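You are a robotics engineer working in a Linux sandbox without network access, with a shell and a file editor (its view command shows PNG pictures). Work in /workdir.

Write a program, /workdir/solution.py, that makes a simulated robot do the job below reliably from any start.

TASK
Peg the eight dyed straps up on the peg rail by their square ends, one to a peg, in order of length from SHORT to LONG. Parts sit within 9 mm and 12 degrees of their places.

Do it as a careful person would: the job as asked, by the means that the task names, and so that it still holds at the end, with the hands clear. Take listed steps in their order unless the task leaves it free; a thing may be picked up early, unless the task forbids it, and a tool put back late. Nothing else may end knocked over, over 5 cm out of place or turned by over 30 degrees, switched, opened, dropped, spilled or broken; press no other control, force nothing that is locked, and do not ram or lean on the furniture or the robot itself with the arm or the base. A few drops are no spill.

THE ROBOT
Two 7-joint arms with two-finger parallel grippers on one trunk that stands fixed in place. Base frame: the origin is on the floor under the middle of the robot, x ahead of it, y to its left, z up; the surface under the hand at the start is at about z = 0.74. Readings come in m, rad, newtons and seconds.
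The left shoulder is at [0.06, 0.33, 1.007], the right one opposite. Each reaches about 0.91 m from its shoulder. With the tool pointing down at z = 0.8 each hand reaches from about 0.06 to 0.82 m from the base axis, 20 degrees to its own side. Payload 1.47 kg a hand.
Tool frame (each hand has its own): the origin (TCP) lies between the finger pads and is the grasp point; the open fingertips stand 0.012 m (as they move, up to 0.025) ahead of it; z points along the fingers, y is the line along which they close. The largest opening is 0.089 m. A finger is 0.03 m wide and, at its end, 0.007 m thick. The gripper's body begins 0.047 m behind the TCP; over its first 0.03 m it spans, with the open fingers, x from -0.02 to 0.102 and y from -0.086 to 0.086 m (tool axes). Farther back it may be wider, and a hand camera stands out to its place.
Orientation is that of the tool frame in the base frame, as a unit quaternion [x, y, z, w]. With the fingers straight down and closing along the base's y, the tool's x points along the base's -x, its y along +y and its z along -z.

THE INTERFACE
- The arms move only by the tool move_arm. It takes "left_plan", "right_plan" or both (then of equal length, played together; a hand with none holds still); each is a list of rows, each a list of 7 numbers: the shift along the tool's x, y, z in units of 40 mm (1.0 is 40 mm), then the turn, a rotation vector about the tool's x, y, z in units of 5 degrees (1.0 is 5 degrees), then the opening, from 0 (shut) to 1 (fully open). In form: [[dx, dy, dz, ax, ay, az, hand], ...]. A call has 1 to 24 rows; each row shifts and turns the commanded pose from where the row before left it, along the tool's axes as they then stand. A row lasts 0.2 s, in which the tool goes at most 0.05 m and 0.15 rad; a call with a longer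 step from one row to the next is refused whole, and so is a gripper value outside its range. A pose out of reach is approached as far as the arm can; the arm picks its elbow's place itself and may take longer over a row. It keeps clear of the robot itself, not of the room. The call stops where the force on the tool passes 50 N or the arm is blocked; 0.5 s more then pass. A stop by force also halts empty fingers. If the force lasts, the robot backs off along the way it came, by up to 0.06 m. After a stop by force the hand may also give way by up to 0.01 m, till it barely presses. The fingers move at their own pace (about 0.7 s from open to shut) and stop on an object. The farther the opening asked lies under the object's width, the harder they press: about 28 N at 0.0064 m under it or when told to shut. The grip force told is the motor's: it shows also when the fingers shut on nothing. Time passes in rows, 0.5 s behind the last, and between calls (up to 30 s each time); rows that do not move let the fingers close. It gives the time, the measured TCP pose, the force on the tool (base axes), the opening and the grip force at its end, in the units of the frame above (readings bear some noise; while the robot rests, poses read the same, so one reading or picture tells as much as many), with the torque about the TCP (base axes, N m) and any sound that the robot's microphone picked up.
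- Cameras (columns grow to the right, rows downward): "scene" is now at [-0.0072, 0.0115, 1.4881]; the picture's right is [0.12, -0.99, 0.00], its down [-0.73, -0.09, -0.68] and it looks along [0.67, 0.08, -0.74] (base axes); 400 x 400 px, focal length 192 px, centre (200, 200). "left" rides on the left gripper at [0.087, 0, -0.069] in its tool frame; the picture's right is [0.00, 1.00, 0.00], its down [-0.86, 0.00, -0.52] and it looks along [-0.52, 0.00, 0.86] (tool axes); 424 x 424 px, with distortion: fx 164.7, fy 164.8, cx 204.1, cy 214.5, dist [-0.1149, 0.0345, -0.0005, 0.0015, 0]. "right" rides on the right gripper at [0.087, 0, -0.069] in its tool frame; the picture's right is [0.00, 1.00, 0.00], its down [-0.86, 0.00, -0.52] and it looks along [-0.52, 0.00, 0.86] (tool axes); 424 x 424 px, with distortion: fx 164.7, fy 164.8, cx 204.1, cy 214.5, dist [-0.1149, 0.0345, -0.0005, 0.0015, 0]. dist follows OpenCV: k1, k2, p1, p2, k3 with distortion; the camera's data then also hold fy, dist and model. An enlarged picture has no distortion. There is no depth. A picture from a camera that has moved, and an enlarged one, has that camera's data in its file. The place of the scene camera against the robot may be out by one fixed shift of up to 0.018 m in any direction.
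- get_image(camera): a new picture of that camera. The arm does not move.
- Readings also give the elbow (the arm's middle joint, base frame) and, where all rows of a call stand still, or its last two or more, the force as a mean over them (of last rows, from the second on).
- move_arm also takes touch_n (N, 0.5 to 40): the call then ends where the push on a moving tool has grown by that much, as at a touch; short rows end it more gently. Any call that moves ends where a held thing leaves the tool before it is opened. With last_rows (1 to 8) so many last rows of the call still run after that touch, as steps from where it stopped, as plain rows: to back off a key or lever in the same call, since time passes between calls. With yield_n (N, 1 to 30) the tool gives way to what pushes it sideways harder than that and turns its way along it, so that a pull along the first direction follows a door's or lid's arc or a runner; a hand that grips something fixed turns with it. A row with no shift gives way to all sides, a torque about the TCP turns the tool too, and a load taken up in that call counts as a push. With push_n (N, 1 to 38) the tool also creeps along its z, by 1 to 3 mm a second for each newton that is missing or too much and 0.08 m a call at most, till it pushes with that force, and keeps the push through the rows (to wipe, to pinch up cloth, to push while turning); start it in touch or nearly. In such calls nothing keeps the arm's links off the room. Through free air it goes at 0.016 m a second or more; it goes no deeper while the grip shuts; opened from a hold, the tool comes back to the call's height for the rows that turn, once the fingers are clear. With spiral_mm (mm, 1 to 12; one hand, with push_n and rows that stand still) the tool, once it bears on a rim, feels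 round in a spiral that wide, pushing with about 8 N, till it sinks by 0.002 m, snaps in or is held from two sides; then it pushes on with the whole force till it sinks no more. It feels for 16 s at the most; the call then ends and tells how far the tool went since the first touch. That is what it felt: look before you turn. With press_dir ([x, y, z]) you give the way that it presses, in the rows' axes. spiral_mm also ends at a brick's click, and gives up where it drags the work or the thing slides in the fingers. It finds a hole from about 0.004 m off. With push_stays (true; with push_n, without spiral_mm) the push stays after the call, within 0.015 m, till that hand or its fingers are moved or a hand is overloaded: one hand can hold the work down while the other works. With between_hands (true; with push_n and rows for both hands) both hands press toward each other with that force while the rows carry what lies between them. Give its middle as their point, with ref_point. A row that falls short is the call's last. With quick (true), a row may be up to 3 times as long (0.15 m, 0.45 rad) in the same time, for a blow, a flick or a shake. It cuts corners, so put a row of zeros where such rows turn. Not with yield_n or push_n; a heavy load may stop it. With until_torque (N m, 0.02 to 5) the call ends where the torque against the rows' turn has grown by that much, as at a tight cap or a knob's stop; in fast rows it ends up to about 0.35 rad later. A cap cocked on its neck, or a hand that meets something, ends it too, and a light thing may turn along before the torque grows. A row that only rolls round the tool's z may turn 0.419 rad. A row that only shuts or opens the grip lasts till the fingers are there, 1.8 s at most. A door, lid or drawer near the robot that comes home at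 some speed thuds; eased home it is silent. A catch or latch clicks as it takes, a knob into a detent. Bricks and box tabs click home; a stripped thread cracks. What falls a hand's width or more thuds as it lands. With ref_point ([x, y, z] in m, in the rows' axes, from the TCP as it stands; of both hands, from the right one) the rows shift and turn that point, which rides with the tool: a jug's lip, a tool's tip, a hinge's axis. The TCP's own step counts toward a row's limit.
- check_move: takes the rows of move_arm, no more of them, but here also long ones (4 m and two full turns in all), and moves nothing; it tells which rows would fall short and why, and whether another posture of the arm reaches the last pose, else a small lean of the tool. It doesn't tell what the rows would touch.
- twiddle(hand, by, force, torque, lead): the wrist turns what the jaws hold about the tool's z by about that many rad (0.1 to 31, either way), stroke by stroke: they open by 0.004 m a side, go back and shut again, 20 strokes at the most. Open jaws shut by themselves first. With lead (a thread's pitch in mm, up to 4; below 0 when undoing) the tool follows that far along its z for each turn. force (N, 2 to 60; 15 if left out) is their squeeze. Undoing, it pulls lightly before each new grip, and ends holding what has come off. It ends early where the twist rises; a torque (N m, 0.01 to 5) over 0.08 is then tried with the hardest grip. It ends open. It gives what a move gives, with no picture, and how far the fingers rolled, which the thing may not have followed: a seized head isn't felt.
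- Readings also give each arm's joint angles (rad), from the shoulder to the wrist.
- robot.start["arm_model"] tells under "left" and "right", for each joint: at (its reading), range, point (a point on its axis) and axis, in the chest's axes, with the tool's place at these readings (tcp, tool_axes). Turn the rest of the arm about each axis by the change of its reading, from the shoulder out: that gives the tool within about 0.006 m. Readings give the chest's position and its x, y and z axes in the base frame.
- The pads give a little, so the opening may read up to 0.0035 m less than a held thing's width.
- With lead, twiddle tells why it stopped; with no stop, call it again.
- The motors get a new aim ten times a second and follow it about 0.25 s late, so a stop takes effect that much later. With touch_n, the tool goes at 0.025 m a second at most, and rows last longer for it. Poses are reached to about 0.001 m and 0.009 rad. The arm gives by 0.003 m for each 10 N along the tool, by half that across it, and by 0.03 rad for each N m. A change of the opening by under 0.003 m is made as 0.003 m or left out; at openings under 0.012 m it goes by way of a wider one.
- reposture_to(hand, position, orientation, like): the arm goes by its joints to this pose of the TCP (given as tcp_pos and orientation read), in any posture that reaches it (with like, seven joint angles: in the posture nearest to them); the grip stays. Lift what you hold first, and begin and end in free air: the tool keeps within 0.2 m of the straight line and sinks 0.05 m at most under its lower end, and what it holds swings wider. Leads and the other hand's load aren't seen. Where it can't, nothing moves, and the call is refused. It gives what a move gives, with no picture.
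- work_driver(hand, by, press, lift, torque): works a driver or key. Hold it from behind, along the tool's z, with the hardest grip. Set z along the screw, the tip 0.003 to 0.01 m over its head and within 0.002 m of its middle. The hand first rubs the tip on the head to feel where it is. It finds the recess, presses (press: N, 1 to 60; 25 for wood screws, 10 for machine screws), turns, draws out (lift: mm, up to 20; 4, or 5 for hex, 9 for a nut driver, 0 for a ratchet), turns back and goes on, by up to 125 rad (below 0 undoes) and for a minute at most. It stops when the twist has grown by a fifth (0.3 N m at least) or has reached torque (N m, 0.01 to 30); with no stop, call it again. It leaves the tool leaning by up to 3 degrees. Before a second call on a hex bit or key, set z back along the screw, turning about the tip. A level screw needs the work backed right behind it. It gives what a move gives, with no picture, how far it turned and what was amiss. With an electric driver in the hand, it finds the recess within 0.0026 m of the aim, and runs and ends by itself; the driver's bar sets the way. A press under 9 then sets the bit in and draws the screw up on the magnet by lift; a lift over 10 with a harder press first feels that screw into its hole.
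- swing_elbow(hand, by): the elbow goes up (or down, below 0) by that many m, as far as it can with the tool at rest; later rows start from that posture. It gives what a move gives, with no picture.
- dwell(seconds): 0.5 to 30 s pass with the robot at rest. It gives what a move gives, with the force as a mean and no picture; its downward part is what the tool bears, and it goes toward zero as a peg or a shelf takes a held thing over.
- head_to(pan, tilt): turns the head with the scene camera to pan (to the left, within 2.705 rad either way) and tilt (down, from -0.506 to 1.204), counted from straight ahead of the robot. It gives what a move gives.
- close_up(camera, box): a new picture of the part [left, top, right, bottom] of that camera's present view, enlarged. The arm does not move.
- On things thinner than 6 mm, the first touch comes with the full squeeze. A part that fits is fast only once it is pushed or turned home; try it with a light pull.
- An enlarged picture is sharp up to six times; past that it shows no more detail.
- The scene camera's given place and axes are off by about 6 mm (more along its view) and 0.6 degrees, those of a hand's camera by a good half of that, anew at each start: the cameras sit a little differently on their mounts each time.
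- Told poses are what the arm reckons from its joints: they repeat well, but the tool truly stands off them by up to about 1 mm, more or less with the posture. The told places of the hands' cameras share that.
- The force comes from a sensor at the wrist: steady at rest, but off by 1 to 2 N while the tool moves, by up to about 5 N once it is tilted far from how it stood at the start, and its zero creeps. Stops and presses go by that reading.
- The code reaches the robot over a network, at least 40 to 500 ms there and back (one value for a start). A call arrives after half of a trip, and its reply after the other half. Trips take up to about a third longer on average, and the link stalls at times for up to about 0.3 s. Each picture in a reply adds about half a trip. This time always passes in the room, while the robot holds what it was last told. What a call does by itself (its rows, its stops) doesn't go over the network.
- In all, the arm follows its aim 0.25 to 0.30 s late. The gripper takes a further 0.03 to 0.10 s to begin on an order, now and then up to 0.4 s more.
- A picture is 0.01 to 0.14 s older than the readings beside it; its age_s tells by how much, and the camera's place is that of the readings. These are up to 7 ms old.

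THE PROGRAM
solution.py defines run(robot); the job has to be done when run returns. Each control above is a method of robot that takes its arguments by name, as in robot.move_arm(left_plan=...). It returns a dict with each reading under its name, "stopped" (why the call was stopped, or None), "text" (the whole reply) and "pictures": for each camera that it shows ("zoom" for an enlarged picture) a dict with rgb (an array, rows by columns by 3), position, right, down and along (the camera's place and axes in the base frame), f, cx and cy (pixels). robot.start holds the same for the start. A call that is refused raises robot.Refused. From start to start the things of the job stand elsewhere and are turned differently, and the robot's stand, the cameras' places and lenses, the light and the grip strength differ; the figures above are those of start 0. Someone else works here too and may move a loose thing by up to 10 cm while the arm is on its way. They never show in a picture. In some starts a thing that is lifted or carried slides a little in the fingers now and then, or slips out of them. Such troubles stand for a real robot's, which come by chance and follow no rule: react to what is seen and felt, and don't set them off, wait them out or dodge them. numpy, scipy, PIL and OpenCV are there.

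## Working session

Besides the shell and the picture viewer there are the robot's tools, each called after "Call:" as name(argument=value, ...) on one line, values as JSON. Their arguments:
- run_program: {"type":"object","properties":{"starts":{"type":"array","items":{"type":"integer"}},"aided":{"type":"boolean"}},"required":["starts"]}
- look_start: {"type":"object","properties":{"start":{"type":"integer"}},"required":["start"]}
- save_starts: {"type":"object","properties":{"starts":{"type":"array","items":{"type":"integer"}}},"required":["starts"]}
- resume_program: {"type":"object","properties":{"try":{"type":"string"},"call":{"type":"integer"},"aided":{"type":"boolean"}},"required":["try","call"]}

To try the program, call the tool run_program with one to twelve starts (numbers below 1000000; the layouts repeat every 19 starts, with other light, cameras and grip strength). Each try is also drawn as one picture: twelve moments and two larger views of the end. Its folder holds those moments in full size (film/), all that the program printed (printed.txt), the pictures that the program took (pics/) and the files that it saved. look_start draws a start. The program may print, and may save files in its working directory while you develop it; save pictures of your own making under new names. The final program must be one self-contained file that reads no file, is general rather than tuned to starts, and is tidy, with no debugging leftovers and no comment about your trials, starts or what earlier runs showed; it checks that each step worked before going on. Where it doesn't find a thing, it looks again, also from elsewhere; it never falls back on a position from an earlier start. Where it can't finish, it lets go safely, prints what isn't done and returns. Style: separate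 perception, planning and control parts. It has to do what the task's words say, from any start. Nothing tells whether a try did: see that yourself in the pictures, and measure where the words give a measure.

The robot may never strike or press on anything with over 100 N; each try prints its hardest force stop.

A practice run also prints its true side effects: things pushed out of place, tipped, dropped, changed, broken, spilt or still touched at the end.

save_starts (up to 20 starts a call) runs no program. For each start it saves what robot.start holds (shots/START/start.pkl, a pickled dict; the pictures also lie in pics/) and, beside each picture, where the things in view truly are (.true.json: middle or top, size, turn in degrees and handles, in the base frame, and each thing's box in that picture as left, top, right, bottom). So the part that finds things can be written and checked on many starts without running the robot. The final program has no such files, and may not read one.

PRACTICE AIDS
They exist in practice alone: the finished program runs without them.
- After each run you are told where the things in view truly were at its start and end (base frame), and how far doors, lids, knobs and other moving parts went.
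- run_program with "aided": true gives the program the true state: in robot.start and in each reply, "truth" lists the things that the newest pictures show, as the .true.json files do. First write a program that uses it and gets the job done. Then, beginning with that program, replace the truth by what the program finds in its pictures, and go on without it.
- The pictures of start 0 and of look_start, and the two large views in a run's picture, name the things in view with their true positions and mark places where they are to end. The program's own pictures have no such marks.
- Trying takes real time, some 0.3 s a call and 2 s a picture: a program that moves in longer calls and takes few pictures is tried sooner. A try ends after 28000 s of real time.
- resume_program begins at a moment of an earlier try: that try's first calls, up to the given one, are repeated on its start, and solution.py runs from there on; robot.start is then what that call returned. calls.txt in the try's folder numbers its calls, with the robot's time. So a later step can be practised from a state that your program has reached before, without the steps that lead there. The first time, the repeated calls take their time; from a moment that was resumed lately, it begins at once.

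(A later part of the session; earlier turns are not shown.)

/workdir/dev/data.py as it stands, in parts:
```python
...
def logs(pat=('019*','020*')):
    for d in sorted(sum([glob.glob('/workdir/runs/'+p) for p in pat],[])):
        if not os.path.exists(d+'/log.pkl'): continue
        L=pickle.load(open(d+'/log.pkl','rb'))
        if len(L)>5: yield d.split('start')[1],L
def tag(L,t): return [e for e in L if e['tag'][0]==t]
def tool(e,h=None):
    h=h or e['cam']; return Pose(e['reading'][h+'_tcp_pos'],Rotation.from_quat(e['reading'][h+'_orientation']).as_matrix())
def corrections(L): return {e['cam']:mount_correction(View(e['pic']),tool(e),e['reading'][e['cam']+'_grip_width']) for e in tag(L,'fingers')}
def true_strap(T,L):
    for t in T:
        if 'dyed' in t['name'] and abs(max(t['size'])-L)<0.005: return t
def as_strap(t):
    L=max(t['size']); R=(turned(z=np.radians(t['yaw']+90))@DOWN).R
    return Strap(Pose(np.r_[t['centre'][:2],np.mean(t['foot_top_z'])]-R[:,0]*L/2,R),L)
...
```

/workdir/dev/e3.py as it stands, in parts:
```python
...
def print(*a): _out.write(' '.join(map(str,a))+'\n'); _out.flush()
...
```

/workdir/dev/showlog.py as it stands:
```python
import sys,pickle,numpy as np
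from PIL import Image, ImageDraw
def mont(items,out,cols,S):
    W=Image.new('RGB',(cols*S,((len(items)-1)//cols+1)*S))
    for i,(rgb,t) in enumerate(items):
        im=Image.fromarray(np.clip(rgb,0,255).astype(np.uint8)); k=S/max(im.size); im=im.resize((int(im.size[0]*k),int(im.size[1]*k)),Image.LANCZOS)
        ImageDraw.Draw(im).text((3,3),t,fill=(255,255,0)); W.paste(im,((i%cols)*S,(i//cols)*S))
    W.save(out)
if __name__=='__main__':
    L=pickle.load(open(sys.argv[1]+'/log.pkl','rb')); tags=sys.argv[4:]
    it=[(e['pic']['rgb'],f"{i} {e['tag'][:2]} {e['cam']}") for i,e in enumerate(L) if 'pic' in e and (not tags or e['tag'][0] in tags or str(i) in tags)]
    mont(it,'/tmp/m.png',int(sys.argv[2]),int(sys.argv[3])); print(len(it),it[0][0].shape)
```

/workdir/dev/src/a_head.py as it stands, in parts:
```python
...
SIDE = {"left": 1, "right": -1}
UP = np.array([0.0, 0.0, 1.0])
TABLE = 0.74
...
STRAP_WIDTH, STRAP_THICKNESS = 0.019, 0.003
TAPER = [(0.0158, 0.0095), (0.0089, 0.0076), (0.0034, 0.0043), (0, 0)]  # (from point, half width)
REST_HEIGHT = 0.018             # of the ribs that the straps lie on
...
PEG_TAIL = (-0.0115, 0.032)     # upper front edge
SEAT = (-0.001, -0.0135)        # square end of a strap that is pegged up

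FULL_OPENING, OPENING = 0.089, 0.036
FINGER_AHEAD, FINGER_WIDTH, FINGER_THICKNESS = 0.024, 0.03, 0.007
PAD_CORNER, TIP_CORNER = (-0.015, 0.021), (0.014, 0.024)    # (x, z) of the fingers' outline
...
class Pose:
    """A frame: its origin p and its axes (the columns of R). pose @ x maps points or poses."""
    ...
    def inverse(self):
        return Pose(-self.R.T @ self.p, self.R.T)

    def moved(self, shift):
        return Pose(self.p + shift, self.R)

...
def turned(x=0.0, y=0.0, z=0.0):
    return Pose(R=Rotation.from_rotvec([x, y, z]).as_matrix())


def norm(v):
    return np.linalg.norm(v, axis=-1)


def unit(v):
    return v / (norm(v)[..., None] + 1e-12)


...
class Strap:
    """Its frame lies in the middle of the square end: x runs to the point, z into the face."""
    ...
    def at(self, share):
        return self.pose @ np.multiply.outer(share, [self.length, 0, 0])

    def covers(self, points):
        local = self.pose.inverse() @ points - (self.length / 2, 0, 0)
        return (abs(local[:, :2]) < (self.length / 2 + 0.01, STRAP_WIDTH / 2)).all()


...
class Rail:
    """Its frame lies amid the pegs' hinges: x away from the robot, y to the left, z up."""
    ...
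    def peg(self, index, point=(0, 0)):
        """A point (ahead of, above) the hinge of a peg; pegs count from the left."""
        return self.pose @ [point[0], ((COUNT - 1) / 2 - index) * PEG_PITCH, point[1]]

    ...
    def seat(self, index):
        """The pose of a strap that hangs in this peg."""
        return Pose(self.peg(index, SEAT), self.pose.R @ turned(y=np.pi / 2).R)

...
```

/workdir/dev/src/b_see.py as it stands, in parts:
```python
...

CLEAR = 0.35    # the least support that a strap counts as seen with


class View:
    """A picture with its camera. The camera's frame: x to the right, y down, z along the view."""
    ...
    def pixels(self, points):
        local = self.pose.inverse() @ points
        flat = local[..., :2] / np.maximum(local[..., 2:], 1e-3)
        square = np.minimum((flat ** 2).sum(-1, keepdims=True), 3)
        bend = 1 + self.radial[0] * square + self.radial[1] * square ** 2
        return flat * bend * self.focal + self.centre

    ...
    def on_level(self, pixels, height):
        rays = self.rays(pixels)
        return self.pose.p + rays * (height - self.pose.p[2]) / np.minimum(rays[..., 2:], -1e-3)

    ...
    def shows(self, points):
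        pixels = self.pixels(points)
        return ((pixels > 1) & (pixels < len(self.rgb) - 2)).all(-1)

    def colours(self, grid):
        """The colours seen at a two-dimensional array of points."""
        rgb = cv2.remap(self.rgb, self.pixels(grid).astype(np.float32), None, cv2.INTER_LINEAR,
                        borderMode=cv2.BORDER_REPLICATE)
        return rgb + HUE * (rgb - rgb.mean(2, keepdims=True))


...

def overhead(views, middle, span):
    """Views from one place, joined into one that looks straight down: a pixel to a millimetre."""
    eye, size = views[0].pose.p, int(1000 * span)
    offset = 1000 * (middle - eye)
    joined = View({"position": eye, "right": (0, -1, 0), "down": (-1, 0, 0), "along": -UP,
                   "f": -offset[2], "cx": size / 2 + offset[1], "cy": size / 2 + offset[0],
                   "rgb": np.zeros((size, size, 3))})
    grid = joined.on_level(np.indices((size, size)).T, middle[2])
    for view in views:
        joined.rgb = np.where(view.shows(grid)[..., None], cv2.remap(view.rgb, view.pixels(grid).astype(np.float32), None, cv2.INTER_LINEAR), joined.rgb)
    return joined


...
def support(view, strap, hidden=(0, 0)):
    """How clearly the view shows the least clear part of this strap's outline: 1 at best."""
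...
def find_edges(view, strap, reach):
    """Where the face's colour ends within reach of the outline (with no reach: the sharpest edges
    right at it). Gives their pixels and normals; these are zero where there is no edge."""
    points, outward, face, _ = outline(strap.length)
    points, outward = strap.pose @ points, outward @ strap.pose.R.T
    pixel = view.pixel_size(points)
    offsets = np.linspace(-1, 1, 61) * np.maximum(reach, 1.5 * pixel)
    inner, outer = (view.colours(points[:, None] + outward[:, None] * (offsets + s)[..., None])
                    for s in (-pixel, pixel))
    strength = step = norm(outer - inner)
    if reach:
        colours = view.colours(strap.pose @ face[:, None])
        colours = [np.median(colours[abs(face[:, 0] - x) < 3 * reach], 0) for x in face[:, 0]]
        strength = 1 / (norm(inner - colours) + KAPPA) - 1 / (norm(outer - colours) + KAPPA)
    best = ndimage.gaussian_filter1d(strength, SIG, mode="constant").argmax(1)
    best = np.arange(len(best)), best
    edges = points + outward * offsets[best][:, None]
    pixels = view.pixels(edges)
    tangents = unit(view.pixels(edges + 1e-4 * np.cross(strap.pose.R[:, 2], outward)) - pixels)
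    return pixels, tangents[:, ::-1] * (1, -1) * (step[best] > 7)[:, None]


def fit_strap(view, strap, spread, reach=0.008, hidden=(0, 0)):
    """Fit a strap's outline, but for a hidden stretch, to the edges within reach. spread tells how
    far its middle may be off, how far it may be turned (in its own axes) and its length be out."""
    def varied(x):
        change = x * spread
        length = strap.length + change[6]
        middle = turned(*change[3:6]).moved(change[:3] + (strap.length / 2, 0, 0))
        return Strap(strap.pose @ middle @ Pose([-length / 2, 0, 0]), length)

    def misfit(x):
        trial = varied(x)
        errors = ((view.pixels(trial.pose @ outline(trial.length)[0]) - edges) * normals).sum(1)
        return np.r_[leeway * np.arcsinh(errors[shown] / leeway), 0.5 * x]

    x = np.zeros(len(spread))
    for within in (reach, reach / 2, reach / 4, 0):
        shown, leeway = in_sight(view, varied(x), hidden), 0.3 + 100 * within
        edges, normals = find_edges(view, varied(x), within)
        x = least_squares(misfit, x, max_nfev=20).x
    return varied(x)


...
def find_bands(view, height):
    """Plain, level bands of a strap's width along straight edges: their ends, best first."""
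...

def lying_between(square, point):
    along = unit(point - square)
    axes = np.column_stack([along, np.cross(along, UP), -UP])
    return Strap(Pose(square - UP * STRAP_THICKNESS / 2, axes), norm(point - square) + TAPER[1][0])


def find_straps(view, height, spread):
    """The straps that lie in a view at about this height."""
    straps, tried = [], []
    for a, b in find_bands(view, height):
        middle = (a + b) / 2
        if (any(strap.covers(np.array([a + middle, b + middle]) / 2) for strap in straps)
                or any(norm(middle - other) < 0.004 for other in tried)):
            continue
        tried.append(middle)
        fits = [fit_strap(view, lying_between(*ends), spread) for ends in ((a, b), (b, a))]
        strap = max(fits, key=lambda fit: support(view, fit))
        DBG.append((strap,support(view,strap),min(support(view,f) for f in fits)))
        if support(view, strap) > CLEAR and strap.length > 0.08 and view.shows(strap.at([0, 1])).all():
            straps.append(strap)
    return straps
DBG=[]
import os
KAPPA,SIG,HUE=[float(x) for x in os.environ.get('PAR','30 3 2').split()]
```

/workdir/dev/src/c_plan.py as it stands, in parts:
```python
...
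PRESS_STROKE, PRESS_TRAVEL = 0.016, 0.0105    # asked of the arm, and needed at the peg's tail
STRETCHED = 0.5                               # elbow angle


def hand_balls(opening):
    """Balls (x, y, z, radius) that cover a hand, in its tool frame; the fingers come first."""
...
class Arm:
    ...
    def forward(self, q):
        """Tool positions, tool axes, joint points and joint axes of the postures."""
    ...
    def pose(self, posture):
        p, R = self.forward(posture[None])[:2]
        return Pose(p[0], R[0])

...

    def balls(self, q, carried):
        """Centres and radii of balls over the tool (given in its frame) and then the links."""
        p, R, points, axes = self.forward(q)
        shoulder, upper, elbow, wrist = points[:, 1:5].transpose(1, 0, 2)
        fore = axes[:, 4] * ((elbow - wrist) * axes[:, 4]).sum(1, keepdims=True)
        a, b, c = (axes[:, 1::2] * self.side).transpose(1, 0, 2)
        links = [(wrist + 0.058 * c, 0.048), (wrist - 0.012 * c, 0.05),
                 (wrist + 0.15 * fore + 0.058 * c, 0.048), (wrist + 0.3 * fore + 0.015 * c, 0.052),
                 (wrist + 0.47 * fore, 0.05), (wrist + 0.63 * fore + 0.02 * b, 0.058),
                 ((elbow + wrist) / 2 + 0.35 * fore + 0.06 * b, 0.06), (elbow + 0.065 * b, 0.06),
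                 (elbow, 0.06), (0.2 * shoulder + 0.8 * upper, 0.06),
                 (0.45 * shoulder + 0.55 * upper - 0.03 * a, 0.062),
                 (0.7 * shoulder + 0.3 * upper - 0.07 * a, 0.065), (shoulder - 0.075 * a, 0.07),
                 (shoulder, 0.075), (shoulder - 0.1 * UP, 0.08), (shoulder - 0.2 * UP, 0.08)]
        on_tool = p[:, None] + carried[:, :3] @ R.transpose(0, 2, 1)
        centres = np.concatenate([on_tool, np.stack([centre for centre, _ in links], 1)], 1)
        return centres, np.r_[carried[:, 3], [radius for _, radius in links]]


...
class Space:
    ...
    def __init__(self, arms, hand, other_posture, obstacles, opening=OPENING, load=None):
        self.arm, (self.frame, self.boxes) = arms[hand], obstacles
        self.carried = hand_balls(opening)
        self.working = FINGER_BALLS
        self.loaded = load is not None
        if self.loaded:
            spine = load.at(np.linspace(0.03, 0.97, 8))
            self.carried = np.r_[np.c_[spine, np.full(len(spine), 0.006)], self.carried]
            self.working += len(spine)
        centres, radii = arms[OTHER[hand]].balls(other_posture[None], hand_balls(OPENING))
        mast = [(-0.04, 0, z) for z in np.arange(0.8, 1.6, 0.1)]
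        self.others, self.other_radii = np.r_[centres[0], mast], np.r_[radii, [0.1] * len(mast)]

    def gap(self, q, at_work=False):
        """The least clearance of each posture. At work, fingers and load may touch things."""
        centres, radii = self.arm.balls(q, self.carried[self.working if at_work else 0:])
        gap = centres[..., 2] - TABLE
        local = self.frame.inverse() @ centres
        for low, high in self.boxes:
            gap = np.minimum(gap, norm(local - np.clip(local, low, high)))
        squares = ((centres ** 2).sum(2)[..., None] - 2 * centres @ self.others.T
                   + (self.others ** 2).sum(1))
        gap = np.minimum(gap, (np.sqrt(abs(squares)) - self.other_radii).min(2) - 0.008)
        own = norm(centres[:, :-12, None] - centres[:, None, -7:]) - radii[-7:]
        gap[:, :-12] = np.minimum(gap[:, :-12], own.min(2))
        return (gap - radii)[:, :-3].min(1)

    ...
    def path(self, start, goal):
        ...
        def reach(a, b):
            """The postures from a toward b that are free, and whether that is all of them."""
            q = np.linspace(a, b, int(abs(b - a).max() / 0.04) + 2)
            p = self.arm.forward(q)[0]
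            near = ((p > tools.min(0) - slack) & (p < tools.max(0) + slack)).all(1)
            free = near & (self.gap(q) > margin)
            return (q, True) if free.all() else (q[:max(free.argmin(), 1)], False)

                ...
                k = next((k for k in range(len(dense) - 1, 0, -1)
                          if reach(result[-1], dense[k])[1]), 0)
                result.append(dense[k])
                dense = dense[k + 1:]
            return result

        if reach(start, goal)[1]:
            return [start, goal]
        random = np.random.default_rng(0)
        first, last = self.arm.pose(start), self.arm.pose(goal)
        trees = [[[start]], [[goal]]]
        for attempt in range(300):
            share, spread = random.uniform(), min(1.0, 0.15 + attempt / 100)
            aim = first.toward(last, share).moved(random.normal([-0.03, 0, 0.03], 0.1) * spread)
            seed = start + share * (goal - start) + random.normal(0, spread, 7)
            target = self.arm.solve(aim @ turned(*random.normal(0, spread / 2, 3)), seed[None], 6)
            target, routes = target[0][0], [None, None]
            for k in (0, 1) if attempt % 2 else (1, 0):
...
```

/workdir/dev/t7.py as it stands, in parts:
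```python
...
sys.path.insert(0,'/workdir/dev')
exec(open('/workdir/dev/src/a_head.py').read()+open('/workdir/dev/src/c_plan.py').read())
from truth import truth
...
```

View /tmp/m.png

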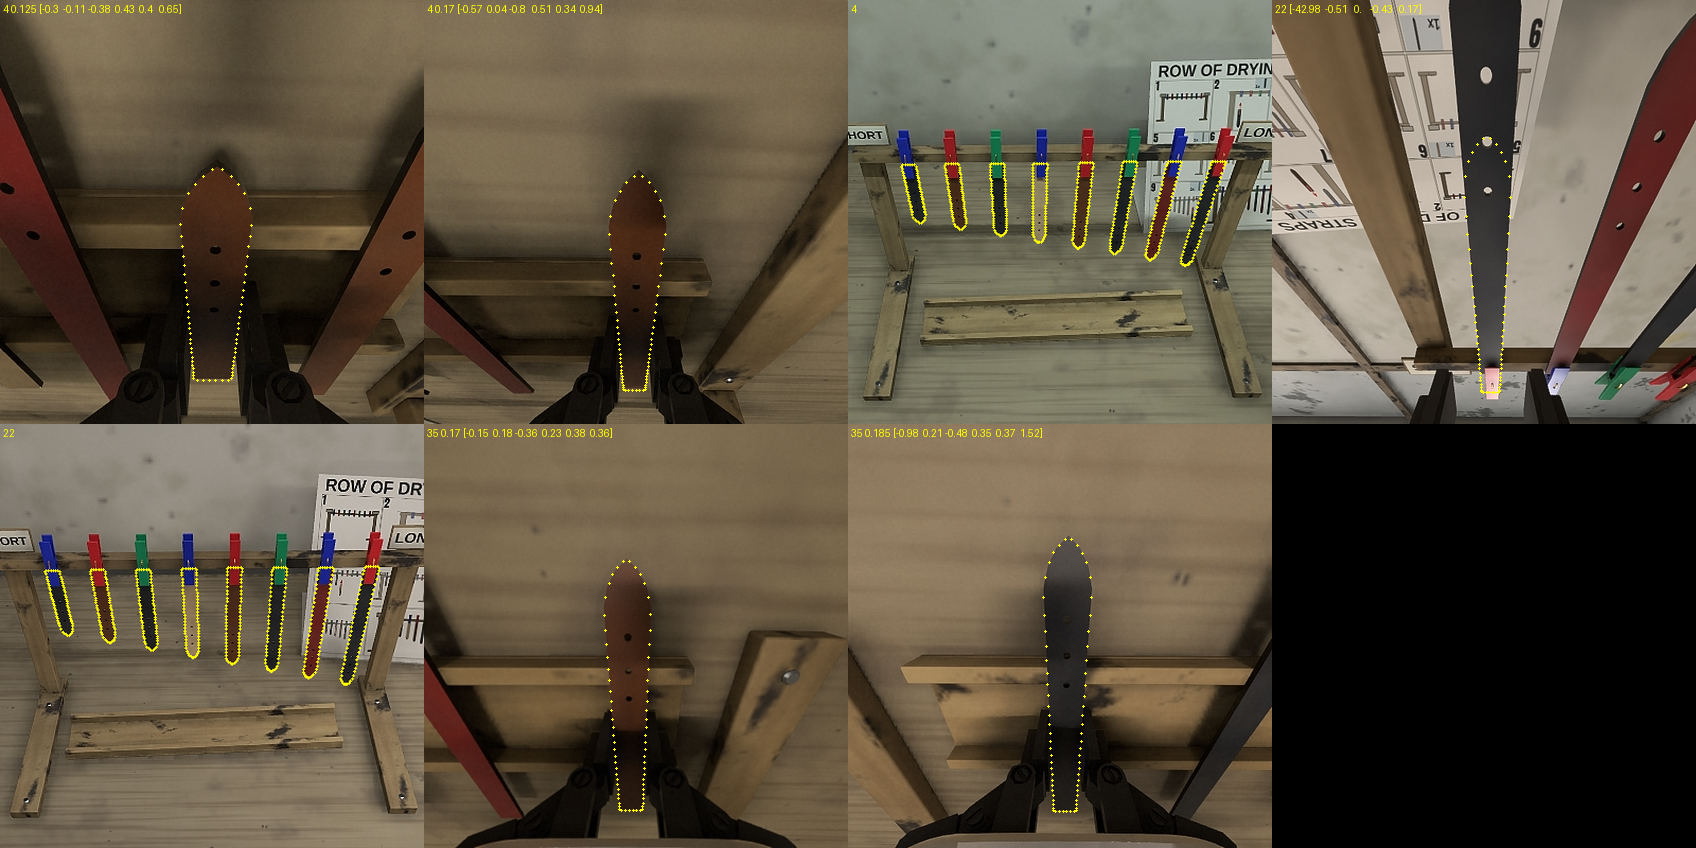

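View /tmp/s.png

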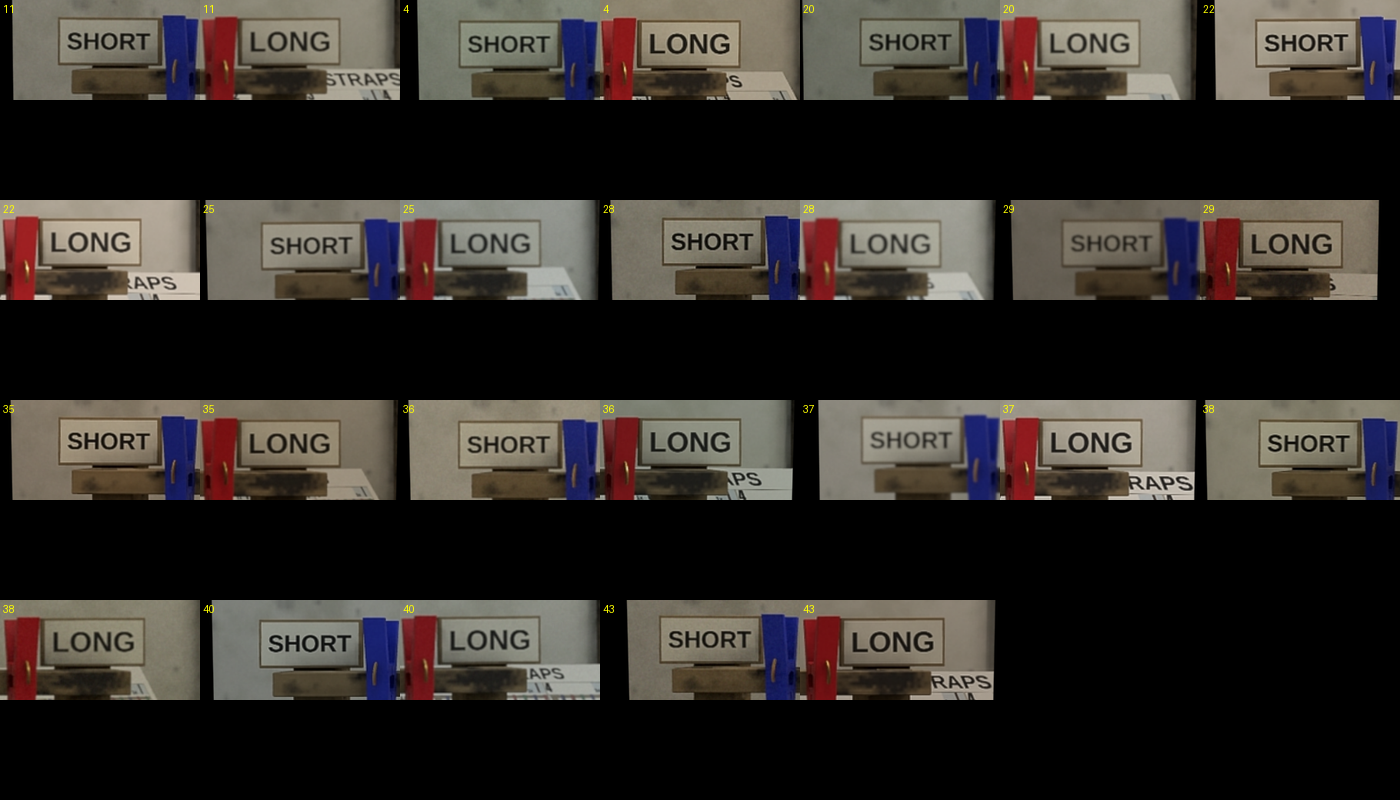

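```bash
cd /workdir; python3 - <<'E'
import re
p='dev/src/b_see.py'; s=open(p).read()
s=s[:s.index('def lying_between')]
s=s.replace('''CLEAR = 0.35    # the least support that a strap counts as seen with
''','''CLEAR, FAINT = 0.48, 0.25    # support needed to find a strap, and to confirm an expected one

# How far a fit may shift a strap, turn it (both in its own axes) and change its length.
LEVEL = np.array([0.01, 0.01, 0, 0, 0, 0.1, 0.02])
LOOSE = np.array([0.01, 0.01, 0.01, 0, 0.1, 0.1, 0.02])
GRIPPED = np.array([0.01, 0.001, 0.002, 0, 0.15, 0.01, 0])
PEGGED = np.array([0.01, 0.01, 0, 0, 0, 0.1, 0])
''')
s=s.replace('rgb + HUE *','rgb + 2 *').replace('+ KAPPA)','+ 30)').replace('strength, SIG,','strength, 3,')
s=s.replace('''    def colours(self, grid):
        """The colours seen at a two-dimensional array of points."""
        rgb = cv2.remap(self.rgb, self.pixels(grid).astype(np.float32), None, cv2.INTER_LINEAR,
                        borderMode=cv2.BORDER_REPLICATE)
        return''','''    def sample(self, grid):
        """What is seen at a two-dimensional array of points."""
        return cv2.remap(self.rgb, self.pixels(grid).astype(np.float32), None, cv2.INTER_LINEAR,
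                         borderMode=cv2.BORDER_REPLICATE)

    def colours(self, grid):
        """The same with the hues stressed, so that shadows count for less."""
        rgb = self.sample(grid)
        return''')
s=s.replace("cv2.remap(view.rgb, view.pixels(grid).astype(np.float32), None, cv2.INTER_LINEAR), joined.rgb)","view.sample(grid), joined.rgb)")
s=s.replace('''    """Fit a strap's outline, but for a hidden stretch, to the edges within reach. spread tells how
    far its middle may be off, how far it may be turned (in its own axes) and its length be out."""''','''    """Fit a strap's outline, but for a hidden stretch, to the edges within reach."""''')
s=s.replace('''def overhead(''','''def read_sign(view, rail, side):
    """How much better the sign at one end of the rail reads as SHORT than as LONG."""
    up, left = np.mgrid[0.035:0:-0.0005, 0.04:-0.04:-0.0005]
    grid = np.dstack([np.full_like(up, 0.006), left + side * SIGN_OFFSET, up])
    darkness = -view.sample(rail.pose @ grid).mean(2)

    def match(word):
        ink = cv2.putText(np.zeros((80, 300), np.uint8), word, (10, 60), cv2.FONT_HERSHEY_SIMPLEX,
                          2, 255, 9)
        x, y, width, height = cv2.boundingRect(ink)
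        ink = cv2.resize(ink[y:y + height, x:x + width], (106, 24), interpolation=cv2.INTER_AREA)
        return cv2.matchTemplate(darkness, ink.astype(np.float32), cv2.TM_CCOEFF_NORMED).max()

    return match("SHORT") - match("LONG")


def overhead(''')
s+='''def lying_between(square, point):
    """The level strap whose upper face runs between these points."""
    along = unit(point - square)
    axes = np.column_stack([along, np.cross(along, UP), -UP])
    return Strap(Pose(square - UP * STRAP_THICKNESS / 2, axes), norm(point - square))


def find_straps(view, height, spread, least=CLEAR):
    """The straps that lie in a view at about this height, the clearest first."""
    straps, tried = [], []
    for a, b in find_bands(view, height):
        middle = (a + b) / 2
        if (any(strap.covers(np.array([a + middle, b + middle]) / 2) for strap in straps)
                or any(norm(middle - other) < 0.004 for other in tried)):
            continue
        tried.append(middle)
        tip = unit(b - a) * TAPER[1][0]
        fits = [fit_strap(view, lying_between(*ends), spread)
                for ends in ((a, b + tip), (b, a - tip))]
        strap = max(fits, key=lambda fit: support(view, fit))
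        whole = strap.length > 4 * STRAP_WIDTH and view.shows(strap.at([0, 1])).all()
        if whole and support(view, strap) > least:
            straps.append(strap)
    return sorted(straps, key=lambda strap: -support(view, strap))


def find_lying(view, expected):
    """How a strap lies, seen from close by: level on its rest or the table, or else aslant."""
    def is_it(strap):
        return support(view, strap) > FAINT and abs(strap.length - expected.length) < SAME_LENGTH

    strap = fit_strap(view, fit_strap(view, expected, LEVEL, 0.01), LOOSE, 0.004)
    if not is_it(strap):
        strap = next(filter(is_it, find_straps(view, TABLE + REST_HEIGHT / 2, LOOSE, FAINT)), None)
    if strap is None:
        return None
    face = strap.at([0, 1]) + UP * STRAP_THICKNESS / 2
    for height in TABLE + STRAP_THICKNESS + np.array([REST_HEIGHT, 0]):
        if abs(face[:, 2] - height).max() < 0.005:
            level = lying_between(*view.on_level(view.pixels(face), height))
            return fit_strap(view, level, LEVEL, 0.004)
    return strap


def find_held(view, tool, expected):
    """How a strap sits in the fingers, going by its pointed half; None if it is not made out."""
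    hidden = (-1, (expected.pose.inverse() @ tool.p)[0] + 0.6 * FINGER_WIDTH)
    for slide in (0, 0.015, -0.015):
        strap = replace(expected, pose=expected.pose @ Pose([slide, 0, 0]))
        for _ in range(2):
            strap = fit_strap(view, strap, GRIPPED, 0.012, hidden)
        if support(view, strap, hidden) > FAINT:
            return strap
    return None


def hangs(view, expected):
    """Whether a view shows this strap hanging in its peg."""
    hidden = (-1, 0.035)
    spread = PEGGED * np.r_[view.shows(expected.at(1.06)), np.ones(6)]
    strap = fit_strap(view, expected, spread, 0.01, hidden)
    return support(view, strap, hidden) > FAINT and norm(strap.at(0.5) - expected.at(0.5)) < 0.012
'''
open(p,'w').write(s)
p='dev/src/a_head.py'; s=open(p).read()
s=s.replace('''SEAT = (-0.001, -0.0135)        # square end of a strap that is pegged up
''','''SEAT = (-0.001, -0.0135)        # square end of a strap that is pegged up
SIGN_OFFSET = 0.26              # from the middle of the rail to the middle of a sign
SAME_LENGTH = 0.007             # measures that differ by less are of one strap
''')
open(p,'w').write(s)
p='dev/src/c_plan.py'; s=open(p).read()
s=s.replace('''    def balls(self, q, carried):''','''    def swivel(self, q):
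        """How far the elbow is swung outward from upright, about the line to the wrist."""
        shoulder, elbow, wrist = self.forward(q)[2][:, (1, 3, 4)].transpose(1, 0, 2)
        line = unit(wrist - shoulder)
        up = unit(UP - line * line[:, 2:])
        return self.side * np.arctan2(*((elbow - shoulder) * [np.cross(up, line), up]).sum(2))

    def balls(self, q, carried):''')
s=s.replace('''        return (gap - radii)[:, :-3].min(1)''','''        elbow_room = 0.15 * (self.arm.swivel(q) + MOST_INWARD)
        return np.minimum((gap - radii)[:, :-3].min(1), elbow_room)''')
s=s.replace('''STRETCHED = 0.5                               # elbow angle
''','''STRETCHED, MOST_INWARD = 0.5, 0.98            # the elbow's bend, and its swivel
''')
s=s.replace("np.full(len(spine), 0.006)","np.full(len(spine), 0.014)")
s=s.replace("        random = np.random.default_rng(0)\n        first, last = self.arm.pose(start), self.arm.pose(goal)","        random, first, last = self.random, self.arm.pose(start), self.arm.pose(goal)")
s=s.replace("        self.carried = hand_balls(opening)\n","        self.random = np.random.default_rng(0)\n        self.carried = hand_balls(opening)\n")
open(p,'w').write(s)
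E
cat > dev/p10.py <<'E'
from data import *
rng=np.random.default_rng(0); R=[]; H=[]
for s,L in logs():
    C=corrections(L); rail=Rail(Pose(tag(L,'rail')[0]['p']))
    print(s,[round(float(read_sign(View(e['pic'],C[e['cam']]),rail,SIDE[e['cam']])),2) for e in tag(L,'pegs')],end=' ')
    H+=[hangs(View(e['pic'],C[e['cam']]),Strap(rail.seat(i),e['tag'][1])) for i,e in enumerate(tag(L,'hung'))]
    for e in tag(L,'lying')[::2]:
        t=as_strap(true_strap(e['truth'],e['tag'][1])); v=View(e['pic'],C[e['cam']]); r=[]
        for k in (0.0025,0.03):
            g=Strap(t.pose@turned(z=rng.normal(0,0.01)).moved([*rng.normal(0,k,2),0]),t.length+rng.normal(0,0.001))
            x=find_lying(v,g)
            r+=[np.nan]*4 if x is None else [*(t.pose.inverse()@x.pose.p*1000),(x.length-t.length)*1000]
        R.append(r)
r=np.array(R); print('\n',sum(H),len(H),len(r),np.isnan(r).sum(0),'\n',np.nanmean(r,0),'\n',np.nanstd(r,0),'\n',np.nanmin(r,0),'\n',np.nanmax(r,0))
E
cd dev; (python3 p10.py > /tmp/p10.txt 2>&1 &) ; python3 t8.py 0 1 2 3 4 5 6 7 8 9 10 11 12 13 14 15 16 17 18 > /tmp/t8.txt; cat /tmp/p10.txt; grep -c . /tmp/t8.txt; grep -B1 -E 'X|NO' /tmp/t8.txt;  grep -A1 -E '== (0|11|14) ' /tmp/t8.txt
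```

```text
11 [0.54, -0.47] 4 [0.54, -0.48] 20 [0.53, -0.51] 22 [0.53, -0.49] 25 [0.54, -0.51] 28 [0.56, -0.53] 29 [0.54, -0.49] 35 [0.55, -0.5] 36 [0.55, -0.49] 37 [0.52, -0.49] 38 [0.55, -0.51] 40 [0.56, -0.49] 43 [0.53, -0.49] 
 80 80 84 [0 0 0 0 7 7 7 7] 
 [-0.11 -0.01  0.   -0.58  0.53  0.67  0.07 -0.29] 
 [ 1.26  1.07  0.    0.91  4.06 10.18  0.57  2.3 ] 
 [ -4.13  -2.32   0.    -2.22  -5.11 -52.03   0.    -3.86] 
 [ 2.75  3.33  0.    2.08 24.11 51.23  5.01 17.33]
38
== 0 [0.73  0.05  1.025] ['1', '1'] [0.32 0.3  1.15]
l22 0.6 1.3 0,3,2,3 | r15 0.6 0.6 3,2,1,2 | r-0 0.8 0.7 2,2,1,2 | r-0 0.7 0.6 2,1,1,2 | l-0 0.8 0.7 2,3,2,2 | l-0 0.7 0.7 2,2,2,2 | l-0 0.8 0.7 2,2,2,2 | l-0 0.7 1.1 2,1,2,2 | t17
--
== 11 [0.78  0.05  1.025] ['1', '1'] [0.32 0.3  1.15]
l22 0.6 1.3 0,3,2,3 | l15 0.6 0.8 3,2,2,2 | r8 0.6 0.7 3,3,2,2 | r-0 0.7 0.7 2,2,1,2 | l8 0.6 0.6 2,4,2,2 | l-0 0.7 0.8 2,3,2,2 | l-0 0.8 0.7 2,2,2,2 | l-0 0.7 1.3 2,1,2,2 | t16
--
== 14 [0.78  0.    1.025] ['1', '1'] [0.32 0.3  1.15]
l22 0.6 0.8 0,2,2,2 | r8 0.6 0.7 3,2,1,2 | r-0 0.8 0.7 2,2,2,2 | r-0 0.7 0.7 2,1,2,2 | l-0 0.7 0.8 3,3,2,2 | l8 0.6 0.7 2,1,2,2 | l-0 0.7 0.8 2,2,2,2 | r-0 0.7 1.7 2,2,3,2 | t17
```

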